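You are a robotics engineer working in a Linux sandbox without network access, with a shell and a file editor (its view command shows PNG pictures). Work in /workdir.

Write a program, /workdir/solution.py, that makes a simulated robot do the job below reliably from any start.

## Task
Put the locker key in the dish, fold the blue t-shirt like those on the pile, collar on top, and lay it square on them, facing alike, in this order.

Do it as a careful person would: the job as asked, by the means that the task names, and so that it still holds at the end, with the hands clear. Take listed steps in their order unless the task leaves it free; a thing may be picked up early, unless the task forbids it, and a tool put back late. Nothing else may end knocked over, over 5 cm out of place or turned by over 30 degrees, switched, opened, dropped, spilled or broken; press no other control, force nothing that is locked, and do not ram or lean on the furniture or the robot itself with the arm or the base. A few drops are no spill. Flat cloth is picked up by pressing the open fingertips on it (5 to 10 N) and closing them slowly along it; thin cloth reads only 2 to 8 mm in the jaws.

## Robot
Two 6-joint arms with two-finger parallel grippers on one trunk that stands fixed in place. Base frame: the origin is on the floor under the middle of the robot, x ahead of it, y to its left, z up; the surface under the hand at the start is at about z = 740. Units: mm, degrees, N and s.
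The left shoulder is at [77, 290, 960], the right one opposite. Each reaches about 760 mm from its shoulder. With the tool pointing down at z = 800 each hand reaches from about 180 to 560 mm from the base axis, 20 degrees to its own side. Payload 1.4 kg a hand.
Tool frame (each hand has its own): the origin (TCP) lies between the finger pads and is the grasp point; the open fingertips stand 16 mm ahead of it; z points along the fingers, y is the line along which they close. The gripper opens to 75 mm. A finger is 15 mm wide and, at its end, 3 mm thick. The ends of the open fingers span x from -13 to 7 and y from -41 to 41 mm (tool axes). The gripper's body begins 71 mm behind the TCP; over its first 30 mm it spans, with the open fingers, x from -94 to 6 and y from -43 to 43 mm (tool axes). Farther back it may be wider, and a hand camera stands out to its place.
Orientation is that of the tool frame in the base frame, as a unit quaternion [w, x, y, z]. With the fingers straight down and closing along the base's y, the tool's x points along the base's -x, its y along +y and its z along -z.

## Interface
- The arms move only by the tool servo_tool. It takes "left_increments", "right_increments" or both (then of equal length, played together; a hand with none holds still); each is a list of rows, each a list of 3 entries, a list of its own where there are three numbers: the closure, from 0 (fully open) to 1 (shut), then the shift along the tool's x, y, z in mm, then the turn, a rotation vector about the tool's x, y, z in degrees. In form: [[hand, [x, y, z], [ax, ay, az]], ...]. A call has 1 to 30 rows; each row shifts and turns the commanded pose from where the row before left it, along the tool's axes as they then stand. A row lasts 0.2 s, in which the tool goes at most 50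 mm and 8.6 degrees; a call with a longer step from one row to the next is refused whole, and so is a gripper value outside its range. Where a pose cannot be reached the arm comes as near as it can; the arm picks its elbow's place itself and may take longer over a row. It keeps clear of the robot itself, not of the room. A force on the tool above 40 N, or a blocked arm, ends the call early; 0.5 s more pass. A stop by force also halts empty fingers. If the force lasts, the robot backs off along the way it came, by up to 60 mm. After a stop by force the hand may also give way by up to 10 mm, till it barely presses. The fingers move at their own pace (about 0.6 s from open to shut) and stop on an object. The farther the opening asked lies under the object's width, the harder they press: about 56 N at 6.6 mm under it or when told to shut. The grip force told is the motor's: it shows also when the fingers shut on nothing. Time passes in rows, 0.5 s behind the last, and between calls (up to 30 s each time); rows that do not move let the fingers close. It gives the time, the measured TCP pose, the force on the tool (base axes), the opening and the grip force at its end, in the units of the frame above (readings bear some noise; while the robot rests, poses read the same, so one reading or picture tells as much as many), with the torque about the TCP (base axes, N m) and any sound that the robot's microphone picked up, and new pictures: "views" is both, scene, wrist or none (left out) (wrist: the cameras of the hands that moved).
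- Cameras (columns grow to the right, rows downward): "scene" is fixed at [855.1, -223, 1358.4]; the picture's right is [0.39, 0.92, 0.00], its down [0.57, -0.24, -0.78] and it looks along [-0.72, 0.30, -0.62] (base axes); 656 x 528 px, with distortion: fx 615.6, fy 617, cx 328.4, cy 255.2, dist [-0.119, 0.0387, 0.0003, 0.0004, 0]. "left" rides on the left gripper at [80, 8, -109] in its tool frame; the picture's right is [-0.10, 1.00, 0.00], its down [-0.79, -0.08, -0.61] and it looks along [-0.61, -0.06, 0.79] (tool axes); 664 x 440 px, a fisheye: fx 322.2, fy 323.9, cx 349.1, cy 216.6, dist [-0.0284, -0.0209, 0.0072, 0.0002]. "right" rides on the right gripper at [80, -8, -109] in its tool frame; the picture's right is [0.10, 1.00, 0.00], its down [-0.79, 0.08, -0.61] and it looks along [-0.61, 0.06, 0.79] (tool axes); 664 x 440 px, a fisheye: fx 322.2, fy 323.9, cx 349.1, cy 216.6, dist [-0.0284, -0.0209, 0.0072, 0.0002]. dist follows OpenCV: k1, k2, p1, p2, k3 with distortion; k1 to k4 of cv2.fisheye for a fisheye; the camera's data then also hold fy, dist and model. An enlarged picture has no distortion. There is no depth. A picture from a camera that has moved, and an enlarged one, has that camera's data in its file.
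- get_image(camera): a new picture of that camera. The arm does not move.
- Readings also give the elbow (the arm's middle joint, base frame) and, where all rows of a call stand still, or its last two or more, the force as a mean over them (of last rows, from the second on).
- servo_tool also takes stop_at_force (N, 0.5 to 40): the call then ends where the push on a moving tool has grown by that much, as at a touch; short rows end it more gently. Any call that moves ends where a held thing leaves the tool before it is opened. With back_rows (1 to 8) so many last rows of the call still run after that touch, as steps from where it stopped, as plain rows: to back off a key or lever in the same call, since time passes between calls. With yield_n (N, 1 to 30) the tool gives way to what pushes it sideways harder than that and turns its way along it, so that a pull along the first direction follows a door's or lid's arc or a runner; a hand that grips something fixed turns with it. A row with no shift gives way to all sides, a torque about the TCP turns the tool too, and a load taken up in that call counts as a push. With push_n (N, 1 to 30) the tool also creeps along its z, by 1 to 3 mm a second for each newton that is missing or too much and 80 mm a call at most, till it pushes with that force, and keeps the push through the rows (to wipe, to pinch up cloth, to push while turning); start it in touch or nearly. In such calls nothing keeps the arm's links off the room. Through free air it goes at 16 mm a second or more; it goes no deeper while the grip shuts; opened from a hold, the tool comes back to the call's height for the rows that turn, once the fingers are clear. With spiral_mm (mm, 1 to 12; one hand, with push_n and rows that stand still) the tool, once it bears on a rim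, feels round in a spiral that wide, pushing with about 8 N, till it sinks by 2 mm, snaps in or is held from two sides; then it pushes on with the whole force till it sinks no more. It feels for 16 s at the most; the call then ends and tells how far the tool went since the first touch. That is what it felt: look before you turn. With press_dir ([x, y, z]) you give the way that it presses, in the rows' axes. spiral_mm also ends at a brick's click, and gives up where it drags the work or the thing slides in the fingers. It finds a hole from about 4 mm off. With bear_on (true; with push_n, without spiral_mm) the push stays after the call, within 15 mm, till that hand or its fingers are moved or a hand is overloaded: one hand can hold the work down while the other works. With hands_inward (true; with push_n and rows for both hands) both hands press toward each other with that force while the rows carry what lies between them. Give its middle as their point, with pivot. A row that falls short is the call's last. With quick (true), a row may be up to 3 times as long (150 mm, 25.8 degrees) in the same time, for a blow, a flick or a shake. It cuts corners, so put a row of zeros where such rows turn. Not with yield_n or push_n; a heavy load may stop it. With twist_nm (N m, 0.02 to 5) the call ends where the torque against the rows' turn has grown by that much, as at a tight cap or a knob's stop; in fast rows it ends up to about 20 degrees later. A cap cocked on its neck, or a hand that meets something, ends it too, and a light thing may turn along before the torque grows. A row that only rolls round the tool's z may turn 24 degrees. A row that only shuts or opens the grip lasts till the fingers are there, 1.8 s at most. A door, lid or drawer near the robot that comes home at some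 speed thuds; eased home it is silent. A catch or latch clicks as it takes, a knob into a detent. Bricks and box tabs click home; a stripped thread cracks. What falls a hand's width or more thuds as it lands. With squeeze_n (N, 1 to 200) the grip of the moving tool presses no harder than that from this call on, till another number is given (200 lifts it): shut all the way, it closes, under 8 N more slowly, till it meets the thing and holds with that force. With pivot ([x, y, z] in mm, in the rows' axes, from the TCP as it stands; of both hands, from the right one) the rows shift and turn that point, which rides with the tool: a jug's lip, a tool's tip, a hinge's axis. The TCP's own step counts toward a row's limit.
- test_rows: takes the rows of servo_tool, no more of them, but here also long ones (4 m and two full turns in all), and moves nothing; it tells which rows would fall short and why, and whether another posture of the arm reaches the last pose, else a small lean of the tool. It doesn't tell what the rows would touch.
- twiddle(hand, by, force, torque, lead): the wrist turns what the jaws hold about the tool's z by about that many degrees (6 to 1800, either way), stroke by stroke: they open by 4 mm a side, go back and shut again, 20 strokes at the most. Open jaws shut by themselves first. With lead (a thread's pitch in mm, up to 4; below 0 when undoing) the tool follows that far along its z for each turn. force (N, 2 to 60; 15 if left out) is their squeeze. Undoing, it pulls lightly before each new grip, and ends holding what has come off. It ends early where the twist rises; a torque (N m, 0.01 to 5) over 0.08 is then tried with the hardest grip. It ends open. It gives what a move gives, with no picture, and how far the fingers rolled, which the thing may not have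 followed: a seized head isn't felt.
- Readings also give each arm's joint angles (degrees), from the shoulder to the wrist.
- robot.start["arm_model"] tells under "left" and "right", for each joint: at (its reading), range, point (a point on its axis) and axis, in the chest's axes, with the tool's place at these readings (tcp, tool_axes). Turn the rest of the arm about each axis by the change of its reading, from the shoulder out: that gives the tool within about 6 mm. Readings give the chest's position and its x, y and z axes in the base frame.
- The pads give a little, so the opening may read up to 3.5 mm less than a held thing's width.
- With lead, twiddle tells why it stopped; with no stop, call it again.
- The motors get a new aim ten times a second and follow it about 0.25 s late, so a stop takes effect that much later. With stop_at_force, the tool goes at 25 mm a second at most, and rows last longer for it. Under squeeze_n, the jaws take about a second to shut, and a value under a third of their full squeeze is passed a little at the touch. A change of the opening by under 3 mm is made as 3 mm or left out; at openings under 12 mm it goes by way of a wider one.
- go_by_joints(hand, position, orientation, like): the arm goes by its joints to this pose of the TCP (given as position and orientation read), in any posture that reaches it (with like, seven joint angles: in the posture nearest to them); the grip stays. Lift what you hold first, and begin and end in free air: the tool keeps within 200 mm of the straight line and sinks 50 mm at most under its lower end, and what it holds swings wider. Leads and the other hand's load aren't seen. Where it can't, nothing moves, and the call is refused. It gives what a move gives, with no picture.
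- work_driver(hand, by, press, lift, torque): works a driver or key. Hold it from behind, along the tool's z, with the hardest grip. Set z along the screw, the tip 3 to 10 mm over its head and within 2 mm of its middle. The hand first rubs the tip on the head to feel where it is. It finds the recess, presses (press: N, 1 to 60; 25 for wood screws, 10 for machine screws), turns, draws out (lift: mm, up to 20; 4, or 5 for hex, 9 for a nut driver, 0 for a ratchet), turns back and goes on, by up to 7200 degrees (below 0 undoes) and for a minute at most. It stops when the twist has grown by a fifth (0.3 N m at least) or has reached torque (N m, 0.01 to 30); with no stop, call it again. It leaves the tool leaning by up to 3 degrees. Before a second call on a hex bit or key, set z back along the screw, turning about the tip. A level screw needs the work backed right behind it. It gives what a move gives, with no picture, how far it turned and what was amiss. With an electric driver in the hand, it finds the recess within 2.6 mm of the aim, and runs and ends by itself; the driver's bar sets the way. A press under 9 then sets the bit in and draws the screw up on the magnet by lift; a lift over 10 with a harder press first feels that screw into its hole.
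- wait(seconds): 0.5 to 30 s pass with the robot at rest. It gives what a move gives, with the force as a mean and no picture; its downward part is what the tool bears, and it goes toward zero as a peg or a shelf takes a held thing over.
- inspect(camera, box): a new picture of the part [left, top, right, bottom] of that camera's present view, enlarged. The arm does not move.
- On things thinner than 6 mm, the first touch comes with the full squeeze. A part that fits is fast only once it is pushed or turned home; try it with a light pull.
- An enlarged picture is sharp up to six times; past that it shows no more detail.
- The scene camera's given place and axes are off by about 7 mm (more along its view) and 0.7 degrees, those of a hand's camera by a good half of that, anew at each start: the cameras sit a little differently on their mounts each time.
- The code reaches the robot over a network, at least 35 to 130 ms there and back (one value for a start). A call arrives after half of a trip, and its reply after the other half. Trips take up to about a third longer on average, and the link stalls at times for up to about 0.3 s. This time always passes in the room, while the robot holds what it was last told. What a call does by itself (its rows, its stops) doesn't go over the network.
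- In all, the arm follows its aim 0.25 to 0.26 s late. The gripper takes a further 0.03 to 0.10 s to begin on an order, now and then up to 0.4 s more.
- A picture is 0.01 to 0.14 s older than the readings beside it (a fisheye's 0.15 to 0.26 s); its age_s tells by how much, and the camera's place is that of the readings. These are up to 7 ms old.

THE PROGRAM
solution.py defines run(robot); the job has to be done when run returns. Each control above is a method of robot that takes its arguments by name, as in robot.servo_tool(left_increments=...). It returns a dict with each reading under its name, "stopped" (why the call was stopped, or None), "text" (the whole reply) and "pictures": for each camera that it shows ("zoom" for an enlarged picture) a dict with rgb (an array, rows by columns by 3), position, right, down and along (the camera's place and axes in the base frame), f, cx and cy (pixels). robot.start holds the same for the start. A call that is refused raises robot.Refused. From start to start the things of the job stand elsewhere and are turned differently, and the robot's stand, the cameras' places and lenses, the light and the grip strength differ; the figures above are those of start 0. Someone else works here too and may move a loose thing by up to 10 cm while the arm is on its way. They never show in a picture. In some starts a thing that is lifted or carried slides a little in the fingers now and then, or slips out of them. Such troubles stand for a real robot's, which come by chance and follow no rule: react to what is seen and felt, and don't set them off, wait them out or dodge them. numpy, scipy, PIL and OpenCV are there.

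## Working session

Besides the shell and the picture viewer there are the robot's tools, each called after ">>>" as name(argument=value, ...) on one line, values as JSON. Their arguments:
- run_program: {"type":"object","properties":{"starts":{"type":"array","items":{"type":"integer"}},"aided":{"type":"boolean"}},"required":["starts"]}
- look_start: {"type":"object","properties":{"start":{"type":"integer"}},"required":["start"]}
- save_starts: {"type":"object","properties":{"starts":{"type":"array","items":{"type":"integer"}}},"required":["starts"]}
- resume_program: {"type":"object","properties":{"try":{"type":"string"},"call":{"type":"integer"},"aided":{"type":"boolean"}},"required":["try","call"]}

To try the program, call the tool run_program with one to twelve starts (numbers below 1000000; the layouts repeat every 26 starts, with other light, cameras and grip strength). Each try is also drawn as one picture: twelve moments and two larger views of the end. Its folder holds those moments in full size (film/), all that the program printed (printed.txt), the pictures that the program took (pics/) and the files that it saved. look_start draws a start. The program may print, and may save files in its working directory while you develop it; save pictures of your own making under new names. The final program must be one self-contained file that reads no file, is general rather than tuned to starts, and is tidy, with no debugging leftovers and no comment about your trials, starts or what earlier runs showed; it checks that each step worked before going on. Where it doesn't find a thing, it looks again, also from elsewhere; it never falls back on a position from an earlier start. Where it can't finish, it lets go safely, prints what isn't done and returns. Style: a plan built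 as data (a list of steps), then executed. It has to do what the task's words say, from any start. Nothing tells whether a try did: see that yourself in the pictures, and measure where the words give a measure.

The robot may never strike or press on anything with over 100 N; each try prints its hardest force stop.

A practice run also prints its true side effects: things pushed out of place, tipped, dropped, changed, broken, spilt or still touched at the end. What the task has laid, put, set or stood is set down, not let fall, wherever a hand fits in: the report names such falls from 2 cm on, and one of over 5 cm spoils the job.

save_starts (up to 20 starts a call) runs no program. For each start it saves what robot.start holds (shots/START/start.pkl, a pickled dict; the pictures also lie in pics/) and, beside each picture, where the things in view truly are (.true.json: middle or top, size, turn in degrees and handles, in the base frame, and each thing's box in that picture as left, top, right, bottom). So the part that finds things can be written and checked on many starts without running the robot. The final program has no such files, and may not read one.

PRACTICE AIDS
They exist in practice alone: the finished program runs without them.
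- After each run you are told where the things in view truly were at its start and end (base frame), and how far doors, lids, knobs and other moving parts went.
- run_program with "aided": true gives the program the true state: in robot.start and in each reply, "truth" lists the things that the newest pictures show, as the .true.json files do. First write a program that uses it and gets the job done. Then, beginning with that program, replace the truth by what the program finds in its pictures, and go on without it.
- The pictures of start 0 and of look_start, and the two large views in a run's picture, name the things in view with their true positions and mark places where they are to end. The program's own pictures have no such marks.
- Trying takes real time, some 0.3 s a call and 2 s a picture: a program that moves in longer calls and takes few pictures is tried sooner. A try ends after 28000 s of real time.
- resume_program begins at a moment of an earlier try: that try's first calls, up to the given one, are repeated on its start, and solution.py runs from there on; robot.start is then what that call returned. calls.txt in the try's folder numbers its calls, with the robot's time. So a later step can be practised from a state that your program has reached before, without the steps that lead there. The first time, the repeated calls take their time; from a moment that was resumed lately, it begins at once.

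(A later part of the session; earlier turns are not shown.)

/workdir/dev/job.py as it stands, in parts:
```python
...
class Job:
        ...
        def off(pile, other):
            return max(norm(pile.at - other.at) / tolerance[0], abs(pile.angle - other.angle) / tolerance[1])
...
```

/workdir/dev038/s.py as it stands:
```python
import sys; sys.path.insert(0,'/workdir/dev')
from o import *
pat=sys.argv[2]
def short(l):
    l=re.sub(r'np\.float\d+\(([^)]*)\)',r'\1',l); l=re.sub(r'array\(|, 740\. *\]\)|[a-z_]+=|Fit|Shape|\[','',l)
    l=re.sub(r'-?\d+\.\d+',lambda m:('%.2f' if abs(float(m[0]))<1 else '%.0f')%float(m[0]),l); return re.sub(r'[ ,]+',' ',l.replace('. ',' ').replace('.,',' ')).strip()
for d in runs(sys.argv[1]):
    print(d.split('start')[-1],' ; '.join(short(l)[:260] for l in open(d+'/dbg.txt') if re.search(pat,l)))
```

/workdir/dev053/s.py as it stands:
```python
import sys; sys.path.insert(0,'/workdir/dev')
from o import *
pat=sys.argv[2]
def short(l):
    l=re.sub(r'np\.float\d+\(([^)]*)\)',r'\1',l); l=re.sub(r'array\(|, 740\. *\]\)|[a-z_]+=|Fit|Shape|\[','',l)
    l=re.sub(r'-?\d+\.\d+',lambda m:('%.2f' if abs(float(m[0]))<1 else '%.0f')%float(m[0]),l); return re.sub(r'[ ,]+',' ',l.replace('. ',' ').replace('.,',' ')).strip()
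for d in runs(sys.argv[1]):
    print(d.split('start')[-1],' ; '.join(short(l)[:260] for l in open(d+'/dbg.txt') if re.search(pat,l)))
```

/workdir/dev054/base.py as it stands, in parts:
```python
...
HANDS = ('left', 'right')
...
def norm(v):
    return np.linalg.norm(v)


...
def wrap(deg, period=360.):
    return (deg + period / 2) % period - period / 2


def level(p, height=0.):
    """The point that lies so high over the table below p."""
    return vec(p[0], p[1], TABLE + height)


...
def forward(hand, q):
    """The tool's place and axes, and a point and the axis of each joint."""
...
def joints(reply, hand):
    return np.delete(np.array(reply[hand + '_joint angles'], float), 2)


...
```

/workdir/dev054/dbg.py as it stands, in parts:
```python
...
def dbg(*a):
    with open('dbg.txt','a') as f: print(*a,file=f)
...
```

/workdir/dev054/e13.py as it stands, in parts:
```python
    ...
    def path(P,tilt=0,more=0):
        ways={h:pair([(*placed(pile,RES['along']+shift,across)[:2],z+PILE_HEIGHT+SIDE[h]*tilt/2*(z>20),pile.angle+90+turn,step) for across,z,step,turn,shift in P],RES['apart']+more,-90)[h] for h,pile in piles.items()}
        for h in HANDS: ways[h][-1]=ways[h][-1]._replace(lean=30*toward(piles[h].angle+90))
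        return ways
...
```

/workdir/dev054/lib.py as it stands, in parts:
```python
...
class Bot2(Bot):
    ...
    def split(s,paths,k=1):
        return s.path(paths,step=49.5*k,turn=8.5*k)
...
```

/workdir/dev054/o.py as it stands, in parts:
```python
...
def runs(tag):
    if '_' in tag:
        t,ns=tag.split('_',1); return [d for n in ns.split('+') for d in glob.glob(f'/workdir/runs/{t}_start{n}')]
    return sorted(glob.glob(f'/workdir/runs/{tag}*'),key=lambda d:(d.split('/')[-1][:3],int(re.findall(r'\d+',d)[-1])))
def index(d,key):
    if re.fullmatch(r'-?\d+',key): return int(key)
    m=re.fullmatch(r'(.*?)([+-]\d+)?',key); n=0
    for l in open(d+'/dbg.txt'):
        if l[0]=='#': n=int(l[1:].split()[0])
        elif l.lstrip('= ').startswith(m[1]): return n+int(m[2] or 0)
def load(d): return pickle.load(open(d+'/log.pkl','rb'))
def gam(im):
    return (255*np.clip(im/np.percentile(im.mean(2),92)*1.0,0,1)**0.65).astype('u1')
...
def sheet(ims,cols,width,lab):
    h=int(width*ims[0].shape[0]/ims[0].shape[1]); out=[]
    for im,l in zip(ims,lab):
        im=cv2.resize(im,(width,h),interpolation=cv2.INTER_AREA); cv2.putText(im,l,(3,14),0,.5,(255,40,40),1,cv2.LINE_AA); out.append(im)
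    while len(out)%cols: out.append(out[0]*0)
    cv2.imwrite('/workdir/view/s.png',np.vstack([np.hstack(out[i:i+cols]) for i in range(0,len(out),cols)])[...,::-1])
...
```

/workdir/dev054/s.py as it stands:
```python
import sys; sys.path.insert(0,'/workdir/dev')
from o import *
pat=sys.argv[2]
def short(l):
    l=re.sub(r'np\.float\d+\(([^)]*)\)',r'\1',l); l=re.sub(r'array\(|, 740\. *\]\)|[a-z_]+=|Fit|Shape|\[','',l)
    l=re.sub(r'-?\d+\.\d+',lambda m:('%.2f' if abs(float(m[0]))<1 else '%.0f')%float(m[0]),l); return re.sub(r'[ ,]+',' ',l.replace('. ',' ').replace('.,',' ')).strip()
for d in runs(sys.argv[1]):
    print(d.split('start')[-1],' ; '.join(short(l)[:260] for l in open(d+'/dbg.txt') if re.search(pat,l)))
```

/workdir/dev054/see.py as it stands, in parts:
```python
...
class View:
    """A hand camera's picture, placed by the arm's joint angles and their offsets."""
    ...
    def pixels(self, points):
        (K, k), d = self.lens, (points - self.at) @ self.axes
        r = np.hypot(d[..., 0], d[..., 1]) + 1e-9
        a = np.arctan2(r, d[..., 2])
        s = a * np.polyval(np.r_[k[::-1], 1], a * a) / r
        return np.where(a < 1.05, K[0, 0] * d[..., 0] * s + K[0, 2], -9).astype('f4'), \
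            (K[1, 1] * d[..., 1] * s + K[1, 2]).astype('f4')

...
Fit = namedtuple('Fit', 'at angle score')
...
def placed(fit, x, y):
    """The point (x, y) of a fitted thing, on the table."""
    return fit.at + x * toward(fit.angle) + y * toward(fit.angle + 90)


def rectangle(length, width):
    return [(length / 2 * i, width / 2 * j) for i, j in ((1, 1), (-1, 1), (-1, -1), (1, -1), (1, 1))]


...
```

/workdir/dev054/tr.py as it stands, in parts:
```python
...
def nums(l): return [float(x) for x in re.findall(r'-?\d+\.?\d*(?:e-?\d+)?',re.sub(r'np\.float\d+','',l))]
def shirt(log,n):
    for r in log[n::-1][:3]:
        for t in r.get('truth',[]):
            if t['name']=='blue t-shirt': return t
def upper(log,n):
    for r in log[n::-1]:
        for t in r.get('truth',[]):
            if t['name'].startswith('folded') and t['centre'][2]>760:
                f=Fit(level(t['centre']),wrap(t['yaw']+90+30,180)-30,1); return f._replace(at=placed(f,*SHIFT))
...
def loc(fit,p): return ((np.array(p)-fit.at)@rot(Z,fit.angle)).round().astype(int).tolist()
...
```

>>> run_program(starts=[1252,1253,1255,1256,1257,1259,1261,1263,1264,1266,1268,1273], aided=true)

```text
start 1252: the program ran to its end; ended at 340 s after 115 calls; force stops 0; side effects: crew pile was pushed out of place; picture: runs/055_start1252/film.png
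truly, at the start (base frame, mm): locker key middle [389.0, -299.0, 748.0], turned 89.0 degrees; dish top [459.0, 266.0, 744.0], turned -112.0 degrees; blue t-shirt middle [517.0, -84.0, 755.0], its own corners (two of the hem, then the upper outer ends) [[698.0, 204.0, 742.0], [337.0, 176.0, 742.0], [422.0, -88.0, 741.0], [611.0, -69.0, 741.0]], the middle of its top edge [503.0, -171.0, 772.0], 39% lying open; dish middle [459.0, 266.0, 752.0], turned -112.0 degrees
truly, at the end (base frame, mm): locker key middle [458.0, 479.0, 752.0], turned 140.0 degrees; dish top [458.0, 475.0, 744.0], turned -112.0 degrees; blue t-shirt middle [495.0, -362.0, 794.0], its own corners (two of the hem, then the upper outer ends) [[555.0, -476.0, 780.0], [468.0, -511.0, 781.0], [526.0, -386.0, 797.0], [471.0, -416.0, 780.0]], the middle of its top edge [580.0, -519.0, 780.0], 29% lying open
Done.

start 1253: the program ran to its end; ended at 317 s after 104 calls; force stops 0; side effects: crew pile was pushed out of place; picture: runs/055_start1253/film.png
truly, at the start (base frame, mm): locker key middle [374.0, -308.0, 748.0], turned 45.0 degrees; dish top [470.0, 252.0, 744.0], turned -90.0 degrees; blue t-shirt middle [517.0, -84.0, 755.0], its own corners (two of the hem, then the upper outer ends) [[698.0, 204.0, 742.0], [337.0, 176.0, 742.0], [422.0, -88.0, 741.0], [611.0, -69.0, 741.0]], the middle of its top edge [503.0, -171.0, 772.0], 39% lying open; dish middle [470.0, 252.0, 752.0], turned -90.0 degrees
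truly, at the end (base frame, mm): locker key middle [468.0, 489.0, 752.0], turned 140.0 degrees; dish top [467.0, 483.0, 744.0], turned -90.0 degrees; blue t-shirt middle [504.0, -341.0, 792.0], its own corners (two of the hem, then the upper outer ends) [[559.0, -453.0, 781.0], [495.0, -507.0, 781.0], [542.0, -366.0, 791.0], [486.0, -412.0, 780.0]], the middle of its top edge [582.0, -509.0, 781.0], 30% lying open
Done.

start 1255: the program ran to its end; ended at 298 s after 97 calls; force stops 0; side effects: crew pile was pushed out of place; picture: runs/055_start1255/film.png
truly, at the start (base frame, mm): locker key middle [302.0, -99.0, 748.0], turned 104.0 degrees; dish top [357.0, 350.0, 744.0], turned -92.0 degrees; blue t-shirt middle [467.0, 16.0, 755.0], its own corners (two of the hem, then the upper outer ends) [[648.0, 304.0, 742.0], [287.0, 276.0, 742.0], [372.0, 12.0, 741.0], [561.0, 31.0, 741.0]], the middle of its top edge [453.0, -71.0, 772.0], 39% lying open; folded blue t-shirt middle [491.0, -405.0, 769.0], turned -86.0 degrees; dish middle [357.0, 350.0, 752.0], turned -92.0 degrees; folded blue t-shirt middle [507.0, -408.0, 749.0], turned -89.0 degrees
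truly, at the end (base frame, mm): locker key middle [354.0, 481.0, 752.0], turned 172.0 degrees; dish top [354.0, 488.0, 744.0], turned -93.0 degrees; blue t-shirt middle [498.0, -317.0, 791.0], its own corners (two of the hem, then the upper outer ends) [[510.0, -395.0, 783.0], [519.0, -445.0, 785.0], [572.0, -360.0, 788.0], [483.0, -375.0, 784.0]], the middle of its top edge [601.0, -492.0, 781.0], 31% lying open
Done.

start 1256: the program ran to its end; ended at 317 s after 102 calls; force stops 0; side effects: crew pile was pushed out of place; picture: runs/055_start1256/film.png
truly, at the start (base frame, mm): locker key middle [373.0, -114.0, 748.0], turned 94.0 degrees; dish top [476.0, 399.0, 744.0], turned -116.0 degrees; blue t-shirt middle [517.0, 16.0, 755.0], its own corners (two of the hem, then the upper outer ends) [[698.0, 304.0, 742.0], [337.0, 276.0, 742.0], [422.0, 12.0, 741.0], [611.0, 31.0, 741.0]], the middle of its top edge [503.0, -71.0, 772.0], 39% lying open; dish middle [476.0, 399.0, 752.0], turned -116.0 degrees
truly, at the end (base frame, mm): locker key middle [476.0, 484.0, 752.0], turned 162.0 degrees; dish top [477.0, 485.0, 744.0], turned -117.0 degrees; blue t-shirt middle [508.0, -347.0, 795.0], its own corners (two of the hem, then the upper outer ends) [[511.0, -440.0, 781.0], [514.0, -490.0, 781.0], [565.0, -375.0, 797.0], [491.0, -404.0, 783.0]], the middle of its top edge [566.0, -516.0, 781.0], 28% lying open
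Done.

start 1257: the program ran to its end; ended at 344 s after 113 calls; force stops 0; side effects: crew pile was pushed out of place; picture: runs/055_start1257/film.png
truly, at the start (base frame, mm): locker key middle [435.0, -188.0, 748.0], turned 86.0 degrees; dish top [456.0, 374.0, 744.0], turned -128.0 degrees; blue t-shirt middle [567.0, 16.0, 755.0], its own corners (two of the hem, then the upper outer ends) [[748.0, 304.0, 742.0], [387.0, 276.0, 742.0], [472.0, 12.0, 741.0], [661.0, 31.0, 741.0]], the middle of its top edge [553.0, -71.0, 772.0], 39% lying open; dish middle [456.0, 374.0, 752.0], turned -128.0 degrees; folded blue t-shirt middle [566.0, -418.0, 769.0], turned -80.0 degrees; folded blue t-shirt middle [582.0, -414.0, 749.0], turned -83.0 degrees
truly, at the end (base frame, mm): locker key middle [448.0, 472.0, 752.0], turned 155.0 degrees; dish top [451.0, 478.0, 744.0], turned -128.0 degrees; blue t-shirt middle [479.0, -332.0, 790.0], its own corners (two of the hem, then the upper outer ends) [[563.0, -449.0, 781.0], [487.0, -491.0, 780.0], [516.0, -347.0, 789.0], [457.0, -382.0, 780.0]], the middle of its top edge [558.0, -496.0, 781.0], 30% lying open
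Done.

start 1259: the program ran to its end; ended at 292 s after 94 calls; force stops 0; side effects: crew pile was pushed out of place; picture: runs/055_start1259/film.png
truly, at the start (base frame, mm): locker key middle [320.0, -144.0, 748.0], turned 106.0 degrees; dish top [393.0, 340.0, 744.0], turned -109.0 degrees; blue t-shirt middle [467.0, -34.0, 755.0], its own corners (two of the hem, then the upper outer ends) [[648.0, 254.0, 742.0], [287.0, 226.0, 742.0], [372.0, -38.0, 741.0], [561.0, -19.0, 741.0]], the middle of its top edge [453.0, -121.0, 772.0], 39% lying open; dish middle [393.0, 340.0, 752.0], turned -109.0 degrees; folded blue t-shirt middle [543.0, -500.0, 769.0], turned -80.0 degrees; folded blue t-shirt middle [559.0, -497.0, 749.0], turned -82.0 degrees
truly, at the end (base frame, mm): locker key middle [392.0, 480.0, 752.0], turned 171.0 degrees; dish top [389.0, 486.0, 744.0], turned -108.0 degrees; blue t-shirt middle [499.0, -327.0, 795.0], its own corners (two of the hem, then the upper outer ends) [[472.0, -397.0, 787.0], [504.0, -457.0, 783.0], [551.0, -350.0, 793.0], [480.0, -382.0, 780.0]], the middle of its top edge [590.0, -499.0, 781.0], 30% lying open
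Done.

start 1261: the program ran to its end; ended at 332 s after 110 calls; force stops 0; side effects: crew pile was pushed out of place; picture: runs/055_start1261/film.png
truly, at the start (base frame, mm): locker key middle [300.0, -273.0, 748.0], turned 57.0 degrees; dish top [384.0, 335.0, 744.0], turned -73.0 degrees; blue t-shirt middle [467.0, -34.0, 755.0], its own corners (two of the hem, then the upper outer ends) [[648.0, 254.0, 742.0], [287.0, 226.0, 742.0], [372.0, -38.0, 741.0], [561.0, -19.0, 741.0]], the middle of its top edge [453.0, -121.0, 772.0], 39% lying open; dish middle [384.0, 335.0, 752.0], turned -73.0 degrees
truly, at the end (base frame, mm): locker key middle [382.0, 480.0, 752.0], turned 154.0 degrees; dish top [383.0, 478.0, 744.0], turned -73.0 degrees; blue t-shirt middle [477.0, -333.0, 796.0], its own corners (two of the hem, then the upper outer ends) [[472.0, -420.0, 781.0], [481.0, -452.0, 790.0], [526.0, -367.0, 790.0], [472.0, -374.0, 787.0]], the middle of its top edge [560.0, -513.0, 781.0], 30% lying open
Done.

start 1263: the program ran to its end; ended at 309 s after 102 calls; force stops 0; side effects: crew pile was pushed out of place; picture: runs/055_start1263/film.png
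truly, at the start (base frame, mm): locker key middle [269.0, -183.0, 748.0], turned 41.0 degrees; dish top [319.0, 377.0, 744.0], turned -122.0 degrees; blue t-shirt middle [417.0, 16.0, 755.0], its own corners (two of the hem, then the upper outer ends) [[598.0, 304.0, 742.0], [237.0, 276.0, 742.0], [322.0, 12.0, 741.0], [511.0, 31.0, 741.0]], the middle of its top edge [403.0, -71.0, 772.0], 39% lying open; dish middle [319.0, 377.0, 752.0], turned -122.0 degrees
truly, at the end (base frame, mm): locker key middle [305.0, 484.0, 752.0], turned 152.0 degrees; dish top [313.0, 485.0, 744.0], turned -120.0 degrees; blue t-shirt middle [496.0, -348.0, 794.0], its own corners (two of the hem, then the upper outer ends) [[558.0, -480.0, 781.0], [464.0, -487.0, 788.0], [532.0, -366.0, 790.0], [465.0, -384.0, 780.0]], the middle of its top edge [563.0, -524.0, 781.0], 29% lying open
Done.

start 1264: the program ran to its end; ended at 329 s after 107 calls; force stops 0; side effects: crew pile was pushed out of place; picture: runs/055_start1264/film.png
truly, at the start (base frame, mm): locker key middle [367.0, -302.0, 748.0], turned 67.0 degrees; dish top [380.0, 266.0, 744.0], turned -117.0 degrees; blue t-shirt middle [467.0, -84.0, 755.0], its own corners (two of the hem, then the upper outer ends) [[648.0, 204.0, 742.0], [287.0, 176.0, 742.0], [372.0, -88.0, 741.0], [561.0, -69.0, 741.0]], the middle of its top edge [453.0, -171.0, 772.0], 39% lying open; dish middle [380.0, 266.0, 752.0], turned -117.0 degrees; folded blue t-shirt middle [476.0, -539.0, 769.0], turned -88.0 degrees; folded blue t-shirt middle [494.0, -545.0, 749.0], turned -91.0 degrees
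truly, at the end (base frame, mm): locker key middle [377.0, 488.0, 752.0], turned 130.0 degrees; dish top [373.0, 487.0, 744.0], turned -116.0 degrees; blue t-shirt middle [501.0, -338.0, 792.0], its own corners (two of the hem, then the upper outer ends) [[604.0, -469.0, 781.0], [508.0, -495.0, 781.0], [541.0, -355.0, 789.0], [481.0, -370.0, 780.0]], the middle of its top edge [574.0, -501.0, 783.0], 29% lying open
Done.

start 1266: the program ran to its end; ended at 312 s after 101 calls; force stops 0; side effects: crew pile was pushed out of place; picture: runs/055_start1266/film.png
truly, at the start (base frame, mm): locker key middle [302.0, -183.0, 748.0], turned 50.0 degrees; dish top [321.0, 424.0, 744.0], turned -95.0 degrees; blue t-shirt middle [467.0, 16.0, 755.0], its own corners (two of the hem, then the upper outer ends) [[648.0, 304.0, 742.0], [287.0, 276.0, 742.0], [372.0, 12.0, 741.0], [561.0, 31.0, 741.0]], the middle of its top edge [453.0, -71.0, 772.0], 39% lying open; dish middle [321.0, 424.0, 752.0], turned -95.0 degrees
truly, at the end (base frame, mm): locker key middle [319.0, 479.0, 752.0], turned 161.0 degrees; dish top [319.0, 476.0, 744.0], turned -96.0 degrees; blue t-shirt middle [487.0, -339.0, 794.0], its own corners (two of the hem, then the upper outer ends) [[476.0, -432.0, 785.0], [498.0, -480.0, 782.0], [546.0, -368.0, 788.0], [474.0, -410.0, 785.0]], the middle of its top edge [572.0, -509.0, 781.0], 29% lying open
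Done.

start 1268: the program ran to its end; ended at 308 s after 98 calls; force stops 0; side effects: crew pile was pushed out of place; picture: runs/055_start1268/film.png
truly, at the start (base frame, mm): locker key middle [343.0, -171.0, 748.0], turned 64.0 degrees; dish top [427.0, 377.0, 744.0], turned -120.0 degrees; blue t-shirt middle [517.0, 16.0, 755.0], its own corners (two of the hem, then the upper outer ends) [[698.0, 304.0, 742.0], [337.0, 276.0, 742.0], [422.0, 12.0, 741.0], [611.0, 31.0, 741.0]], the middle of its top edge [503.0, -71.0, 772.0], 39% lying open; dish middle [427.0, 377.0, 752.0], turned -120.0 degrees
truly, at the end (base frame, mm): locker key middle [423.0, 494.0, 752.0], turned 147.0 degrees; dish top [425.0, 488.0, 744.0], turned -120.0 degrees; blue t-shirt middle [487.0, -371.0, 794.0], its own corners (two of the hem, then the upper outer ends) [[547.0, -503.0, 781.0], [470.0, -480.0, 787.0], [534.0, -406.0, 793.0], [455.0, -408.0, 780.0]], the middle of its top edge [557.0, -524.0, 781.0], 28% lying open
Done.

start 1273: the program ran to its end; ended at 326 s after 110 calls; force stops 0; side effects: crew pile was pushed out of place; picture: runs/055_start1273/film.png
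truly, at the start (base frame, mm): locker key middle [364.0, -252.0, 748.0], turned 86.0 degrees; dish top [462.0, 310.0, 744.0], turned -61.0 degrees; blue t-shirt middle [517.0, -84.0, 755.0], its own corners (two of the hem, then the upper outer ends) [[698.0, 204.0, 742.0], [337.0, 176.0, 742.0], [422.0, -88.0, 741.0], [611.0, -69.0, 741.0]], the middle of its top edge [503.0, -171.0, 772.0], 39% lying open; dish middle [462.0, 310.0, 752.0], turned -61.0 degrees
truly, at the end (base frame, mm): locker key middle [466.0, 483.0, 752.0], turned 146.0 degrees; dish top [467.0, 486.0, 744.0], turned -60.0 degrees; blue t-shirt middle [472.0, -353.0, 792.0], its own corners (two of the hem, then the upper outer ends) [[497.0, -480.0, 781.0], [446.0, -522.0, 780.0], [492.0, -378.0, 789.0], [435.0, -403.0, 780.0]], the middle of its top edge [558.0, -514.0, 782.0], 28% lying open
Done.
```

```bash
cd /workdir; python3 dev/s.py 055 'TROUBLE|STOP|^lay '; python3 dev/tr.py 055 lf
```

```text
1252 lay 0 0 0 2 6] ; lay 1 0 0 2 6] ; lay 2 15 -10 2 5] ; lay 3 0 0 2 5]
1253 lay 0 0 0 2 4] ; lay 1 0 0 2 4] ; lay 2 15 -10 2 4] ; lay 3 0 0 2 4]
1255 lay 0 0 0 3 6] ; lay 1 0 0 3 5] ; lay 2 15 -10 3 5] ; lay 3 0 0 3 4]
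1256 lay 0 0 0 1 4] ; lay 1 0 0 1 4] ; lay 2 15 -10 1 3] ; lay 3 0 0 1 3]
1257 lay 0 0 0 2 6] ; lay 1 0 0 2 6] ; lay 2 15 -10 2 6] ; lay 3 0 0 2 6]
1259 lay 0 0 0 2 4] ; lay 1 0 0 2 4] ; lay 2 15 -10 2 4] ; lay 3 0 0 2 4]
1261 lay 0 0 0 2 4] ; lay 1 0 0 2 4] ; lay 2 15 -10 2 4] ; lay 3 0 0 2 4]
1263 lay 0 0 0 1 5] ; lay 1 0 0 1 5] ; lay 2 15 -10 1 5] ; lay 3 0 0 1 5]
1264 lay 0 0 0 2 5] ; lay 1 0 0 2 5] ; lay 2 15 -10 2 5] ; lay 3 0 0 2 5]
1266 lay 0 0 0 2 4] ; lay 1 0 0 2 4] ; lay 2 15 -10 2 4] ; lay 3 0 0 2 4]
1268 lay 0 0 0 2 5] ; lay 1 0 0 2 5] ; lay 2 15 -10 2 4] ; lay 3 0 0 2 4]
1273 lay 0 0 0 2 5] ; lay 1 0 0 2 5] ; lay 2 15 -10 2 5] ; lay 3 0 0 2 5]
1252 lay 0 -157,122 -165,-129 144,-124 168,126 | neck 163,-11,43 | top 48 hem 137,112
1252 lay 1 -146,123 -158,-128 147,-122 168,134 | neck 172,-8,41 | top 49 hem 143,115
1252 lay 2 -123,131 -162,-126 143,-125 187,114 | neck 175,-15,43 | top 47 hem 150,116
1252 lay 3 -160,113 -160,-127 144,-126 168,131 | neck 170,-8,41 | top 50 hem 131,116
1252 laid0 -159,114 -154,-128 147,-133 169,132 | neck 173,-5,44 | top 48 hem 131,117
1252 laid -158,114 -164,-116 146,-142 169,135 | neck 181,-4,40 | top 45 hem 131,118
1253 lay 0 -174,128 -176,-137 143,-127 154,133 | neck 159,-6,41 | top 42 hem 118,126
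1253 lay 1 -173,122 -176,-136 143,-128 160,132 | neck 160,-7,41 | top 41 hem 120,127
1253 lay 2 -154,116 -174,-136 145,-129 174,121 | neck 161,-14,41 | top 43 hem 131,134
1253 lay 3 -170,131 -174,-134 143,-126 161,131 | neck 167,-10,41 | top 42 hem 112,130
1253 laid0 -170,131 -172,-136 141,-140 161,131 | neck 167,-9,41 | top 40 hem 113,131
1253 laid -170,131 -172,-136 144,-143 162,134 | neck 173,-4,41 | top 38 hem 113,132
1255 lay 0 -197,129 -198,-149 134,-119 125,133 | neck 135,8,41 | top 46 hem 83,69
1255 lay 1 -204,130 -200,-150 134,-123 125,130 | neck 139,6,41 | top 40 hem 34,65
1255 lay 2 -195,120 -196,-147 136,-124 139,115 | neck 143,2,41 | top 42 hem 39,76
1255 lay 3 -215,125 -197,-148 132,-114 121,128 | neck 137,5,41 | top 41 hem 15,59
1255 laid0 -215,127 -195,-147 134,-123 121,130 | neck 137,5,41 | top 40 hem 15,60
1255 laid -214,127 -195,-146 132,-131 121,132 | neck 144,7,41 | top 41 hem 15,63
1256 lay 0 -178,106 -171,-127 134,-116 156,123 | neck 152,-3,45 | top 46 hem 101,115
1256 lay 1 -171,99 -167,-128 138,-118 163,106 | neck 154,-6,41 | top 47 hem 86,122
1256 lay 2 -163,89 -162,-132 131,-125 176,89 | neck 152,-9,46 | top 53 hem 98,115
1256 lay 3 -178,94 -160,-137 137,-119 165,121 | neck 157,-7,41 | top 50 hem 77,117
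1256 laid0 -179,98 -167,-133 136,-135 165,122 | neck 157,-6,41 | top 49 hem 77,117
1256 laid -177,97 -164,-128 139,-145 164,123 | neck 168,-6,41 | top 47 hem 77,124
1257 lay 0 -194,127 -191,-147 142,-133 129,138 | neck 148,-6,41 | top 42 hem 111,119
1257 lay 1 -194,131 -180,-158 143,-133 124,147 | neck 150,-5,41 | top 42 hem 113,119
1257 lay 2 -179,128 -191,-144 142,-131 140,126 | neck 154,-10,41 | top 41 hem 123,120
1257 lay 3 -193,132 -191,-146 142,-127 130,141 | neck 150,-1,41 | top 41 hem 110,116
1257 laid0 -193,132 -179,-154 140,-138 129,143 | neck 151,0,41 | top 40 hem 110,117
1257 laid -193,132 -178,-153 140,-140 130,144 | neck 151,0,41 | top 41 hem 110,117
1259 lay 0 -192,95 -190,-146 129,-128 150,122 | neck 151,-4,41 | top 47 hem 91,85
1259 lay 1 -199,98 -190,-146 129,-125 154,117 | neck 154,-5,41 | top 49 hem 56,86
1259 lay 2 -197,77 -190,-146 134,-123 170,103 | neck 156,-12,41 | top 50 hem 44,87
1259 lay 3 -184,108 -189,-148 134,-125 158,122 | neck 150,-4,41 | top 46 hem 20,86
1259 laid0 -184,110 -180,-145 135,-131 158,122 | neck 150,-3,41 | top 46 hem 19,86
1259 laid -183,109 -180,-145 143,-133 158,122 | neck 166,-2,41 | top 46 hem 20,88
1261 lay 0 -189,103 -176,-129 127,-139 150,129 | neck 156,3,41 | top 47 hem 80,89
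1261 lay 1 -182,127 -177,-129 128,-138 147,125 | neck 159,3,41 | top 49 hem 53,87
1261 lay 2 -168,104 -173,-129 129,-142 163,114 | neck 165,-4,41 | top 52 hem 67,92
1261 lay 3 -173,116 -171,-130 130,-141 151,129 | neck 163,0,41 | top 52 hem 51,84
1261 laid0 -172,120 -175,-124 131,-142 152,130 | neck 163,0,41 | top 52 hem 51,85
1261 laid -172,120 -175,-124 137,-144 151,129 | neck 175,-1,41 | top 51 hem 51,84
1263 lay 0 -161,123 -185,-144 129,-137 143,124 | neck 156,-9,41 | top 46 hem 126,95
1263 lay 1 -169,111 -186,-145 133,-138 142,124 | neck 155,-6,41 | top 47 hem 127,100
1263 lay 2 -165,99 -184,-146 131,-143 160,110 | neck 161,-14,41 | top 46 hem 138,97
1263 lay 3 -154,128 -184,-146 136,-135 143,127 | neck 158,-6,41 | top 45 hem 124,96
1263 laid0 -153,130 -174,-144 137,-147 143,128 | neck 159,-5,41 | top 45 hem 124,96
1263 laid -151,130 -174,-144 137,-149 144,129 | neck 167,-5,41 | top 45 hem 125,96
1264 lay 0 -169,126 -187,-142 142,-122 159,125 | neck 154,-16,44 | top 43 hem 143,115
1264 lay 1 -159,132 -188,-140 143,-120 163,128 | neck 156,-15,42 | top 42 hem 149,122
1264 lay 2 -138,123 -186,-137 142,-121 177,110 | neck 154,-20,44 | top 44 hem 164,127
1264 lay 3 -165,123 -186,-140 143,-119 164,127 | neck 148,-13,41 | top 43 hem 146,124
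1264 laid0 -164,126 -186,-133 139,-135 163,128 | neck 150,-12,41 | top 40 hem 146,124
1264 laid -163,125 -186,-132 141,-137 164,129 | neck 162,-11,43 | top 39 hem 147,125
1266 lay 0 -183,125 -174,-132 141,-120 145,125 | neck 149,-14,41 | top 44 hem 84,117
1266 lay 1 -186,118 -174,-132 143,-119 155,113 | neck 155,-17,41 | top 46 hem 70,100
1266 lay 2 -178,110 -172,-133 164,-102 169,95 | neck 161,-23,41 | top 45 hem 69,105
1266 lay 3 -169,127 -173,-133 143,-119 164,109 | neck 156,-20,41 | top 50 hem 47,99
1266 laid0 -169,128 -180,-124 136,-135 163,109 | neck 157,-19,41 | top 50 hem 48,99
1266 laid -169,128 -180,-124 136,-137 164,111 | neck 164,-17,41 | top 50 hem 48,100
1268 lay 0 -165,136 -168,-135 129,-120 160,124 | neck 148,0,51 | top 46 hem 145,96
1268 lay 1 -171,125 -168,-133 121,-124 159,125 | neck 145,-1,47 | top 47 hem 140,93
1268 lay 2 -157,113 -169,-134 128,-124 170,116 | neck 150,-9,50 | top 51 hem 159,85
1268 lay 3 -167,121 -169,-134 129,-124 150,121 | neck 143,-6,47 | top 55 hem 133,80
1268 laid0 -167,122 -166,-130 125,-136 150,121 | neck 144,-4,45 | top 52 hem 133,80
1268 laid -167,123 -166,-130 125,-141 151,124 | neck 157,-1,41 | top 49 hem 134,81
1273 lay 0 -169,122 -167,-146 134,-135 149,119 | neck 154,-12,46 | top 48 hem 108,123
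1273 lay 1 -172,123 -167,-146 137,-129 147,119 | neck 152,-11,43 | top 45 hem 105,123
1273 lay 2 -154,111 -166,-147 138,-128 158,112 | neck 160,-15,47 | top 45 hem 125,123
1273 lay 3 -161,116 -165,-147 137,-126 149,121 | neck 153,-10,43 | top 49 hem 107,120
1273 laid0 -161,116 -165,-145 135,-138 149,121 | neck 155,-8,43 | top 50 hem 107,121
1273 laid -161,116 -164,-145 136,-143 149,121 | neck 165,-7,42 | top 50 hem 107,121
```

```bash
cd /workdir && cat > /tmp/hv.py <<'E'
import sys; sys.path.insert(0,'/workdir/dev')
from tr import *
ims=[];lab=[]
for d in runs(sys.argv[1]):
    log=load(d); off=log[-1]['offsets']; pile=upper(log,index(d,'mark'))
    for key in sys.argv[2].split(','):
      n=index(d,key); t=shirt(log,n)
      for h in HANDS:
        w=View(log[n],h,off[h]); im=gam(w.rgb).copy()
        def px(P): u,v=w.pixels(np.array(P,float)); return np.rint(np.c_[u,v]).astype('i4')
        R=rectangle(352,272)
        for a,b in zip(R,R[1:]):
            for p in px([placed(pile,*q)+35*Z for q in np.linspace(a,b,30)]): cv2.circle(im,tuple(map(int,p)),1,(255,255,0),-1)
        for p in px(t['corners']+[t['neck']]): cv2.circle(im,tuple(map(int,p)),3,(255,0,0),-1)
        ims.append(im); lab.append(d[-4:]+key+h)
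sheet(ims,int(sys.argv[3]),1600//int(sys.argv[3]) if int(sys.argv[3])>2 else 664,lab)
E
python3 /tmp/hv.py 055_1252+1255+1259 'lay 0' 2
```

```text
(no output)
```

View /workdir/view/s.png

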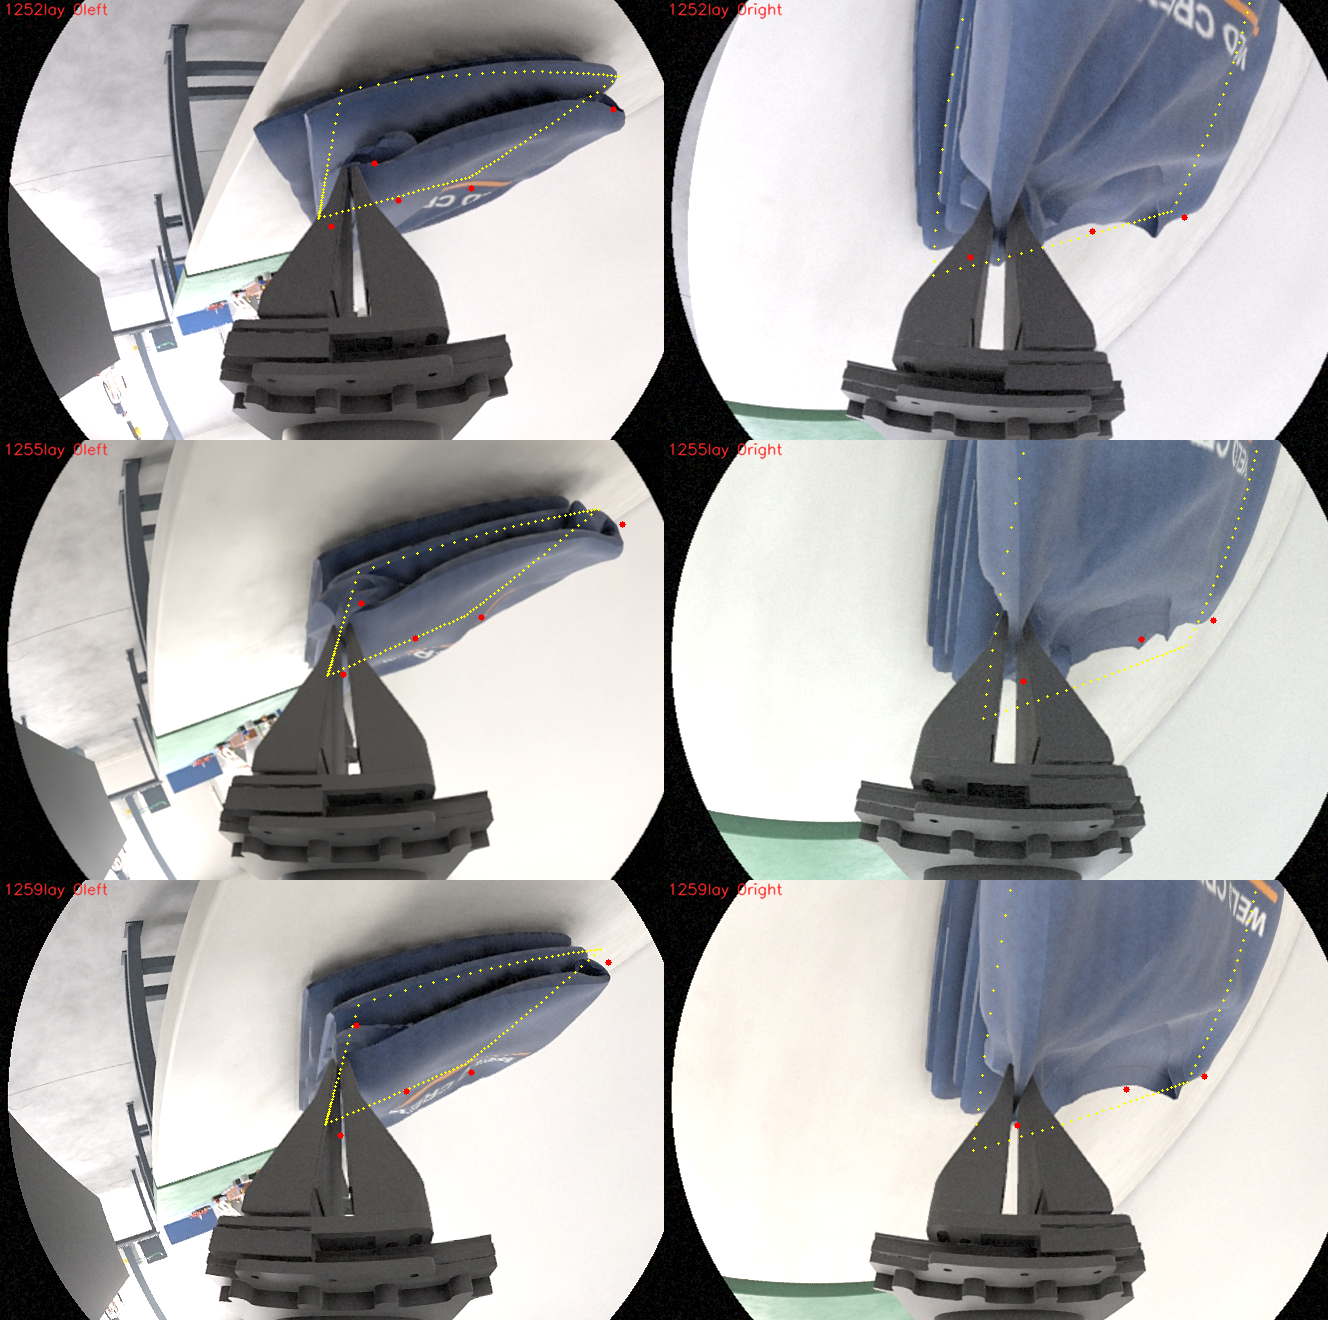

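```bash
cd /workdir && ls start0 start0/pics shots | head -40; cat > /tmp/ct.py <<'E'
import sys; sys.path.insert(0,'/workdir/dev')
from tr import *
rows=[]
for tag in ('053','054'):
  for d in runs(tag):
    log=load(d); off=log[-1]['offsets']; L=open(d+'/dbg.txt').read().split('\n'); pend=None
    for l in L:
        if l[:1]=='#': n=int(l[1:].split()[0])
        if l.startswith('push '): P=nums(l)
        if l.startswith('pushed'):
            p,R=forward('right',joints(log[n],'right')+off['right'])[:2]; pend=(p+16*R[:,2],R,P)
        if l.startswith('at ') and pend:
            T=[t for t in log[n].get('truth',[]) if t['name'].startswith('folded')]
            if len(T)==2:
                T.sort(key=lambda t:t['centre'][2]); F=[Fit(level(t['centre']),wrap(t['yaw']+90+30,180)-30,1) for t in T]
                rows.append((pend[2][0],pend[2][1],pend[2][2],pend[2][3],*loc(F[0],pend[0]),*loc(F[1],pend[0])[:2]))
            pend=None
A=np.array(rows,float)
for name,m,k in (('rear',A[:,0]<-170,0),('left',A[:,1]>120,1),('right',A[:,1]<-120,1)):
    print(name,m.sum(),'lower',np.sort(A[m,4+k]).astype(int),'upper',np.sort(A[m,7+k]).astype(int))
E
python3 /tmp/ct.py; python3 - <<'E'
import sys; sys.path.insert(0,'/workdir/dev')
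from tr import *
for d in runs('054')[:8]:
    log=load(d); n=index(d,'flat'); t=shirt(log,n); oc=np.array(t['own_corners']); m=index(d,'half '); h=shirt(log,m)
    print(norm(oc[0]-oc[1]).round(), norm((oc[0]+oc[1])/2-t['neck']).round(), norm(oc[2]-oc[3]).round(), t['lies_open'], t['own_corners'], t['neck'])
E
```

```text
shots:
0
1
10
11
12
13
14
15
16
17
18
19
2
20
21
22
23
24
25
3
4
5
6
7
8
9

start0:
pics

start0/pics:
000_left.json
000_left.png
000_right.json
000_right.png
000_scene.json
000_scene.png
448.0 427.0 502.0 0.65 [[262.0, 357.0, 614.0], [269.0, -91.0, 611.0], [712.0, -134.0, 741.0], [723.0, 368.0, 751.0]] [672.0, 118.0, 742.0]
459.0 401.0 485.0 0.63 [[280.0, 359.0, 604.0], [281.0, -100.0, 625.0], [699.0, -87.0, 741.0], [697.0, 398.0, 748.0]] [660.0, 157.0, 742.0]
463.0 389.0 462.0 0.53 [[323.0, 368.0, 543.0], [329.0, -95.0, 548.0], [709.0, -88.0, 744.0], [697.0, 374.0, 742.0]] [662.0, 123.0, 742.0]
452.0 409.0 511.0 0.63 [[276.0, 343.0, 565.0], [276.0, -107.0, 606.0], [703.0, -105.0, 746.0], [684.0, 406.0, 757.0]] [653.0, 151.0, 741.0]
472.0 426.0 487.0 0.67 [[252.0, 382.0, 768.0], [250.0, -89.0, 742.0], [707.0, -112.0, 744.0], [708.0, 375.0, 747.0]] [676.0, 130.0, 742.0]
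471.0 415.0 488.0 0.67 [[266.0, 382.0, 746.0], [258.0, -89.0, 742.0], [706.0, -108.0, 741.0], [712.0, 380.0, 756.0]] [677.0, 136.0, 742.0]
427.0 391.0 482.0 0.67 [[259.0, 382.0, 767.0], [274.0, -44.0, 745.0], [727.0, -90.0, 746.0], [703.0, 391.0, 741.0]] [657.0, 145.0, 742.0]
442.0 419.0 473.0 0.61 [[270.0, 335.0, 563.0], [272.0, -104.0, 611.0], [699.0, -83.0, 742.0], [686.0, 390.0, 757.0]] [658.0, 155.0, 742.0]Traceback (most recent call last):
  File "/tmp/ct.py", line 19, in <module>
    for name,m,k in (('rear',A[:,0]<-170,0),('left',A[:,1]>120,1),('right',A[:,1]<-120,1)):
                             ~^^^^^
IndexError: too many indices for array: array is 1-dimensional, but 2 were indexed
```

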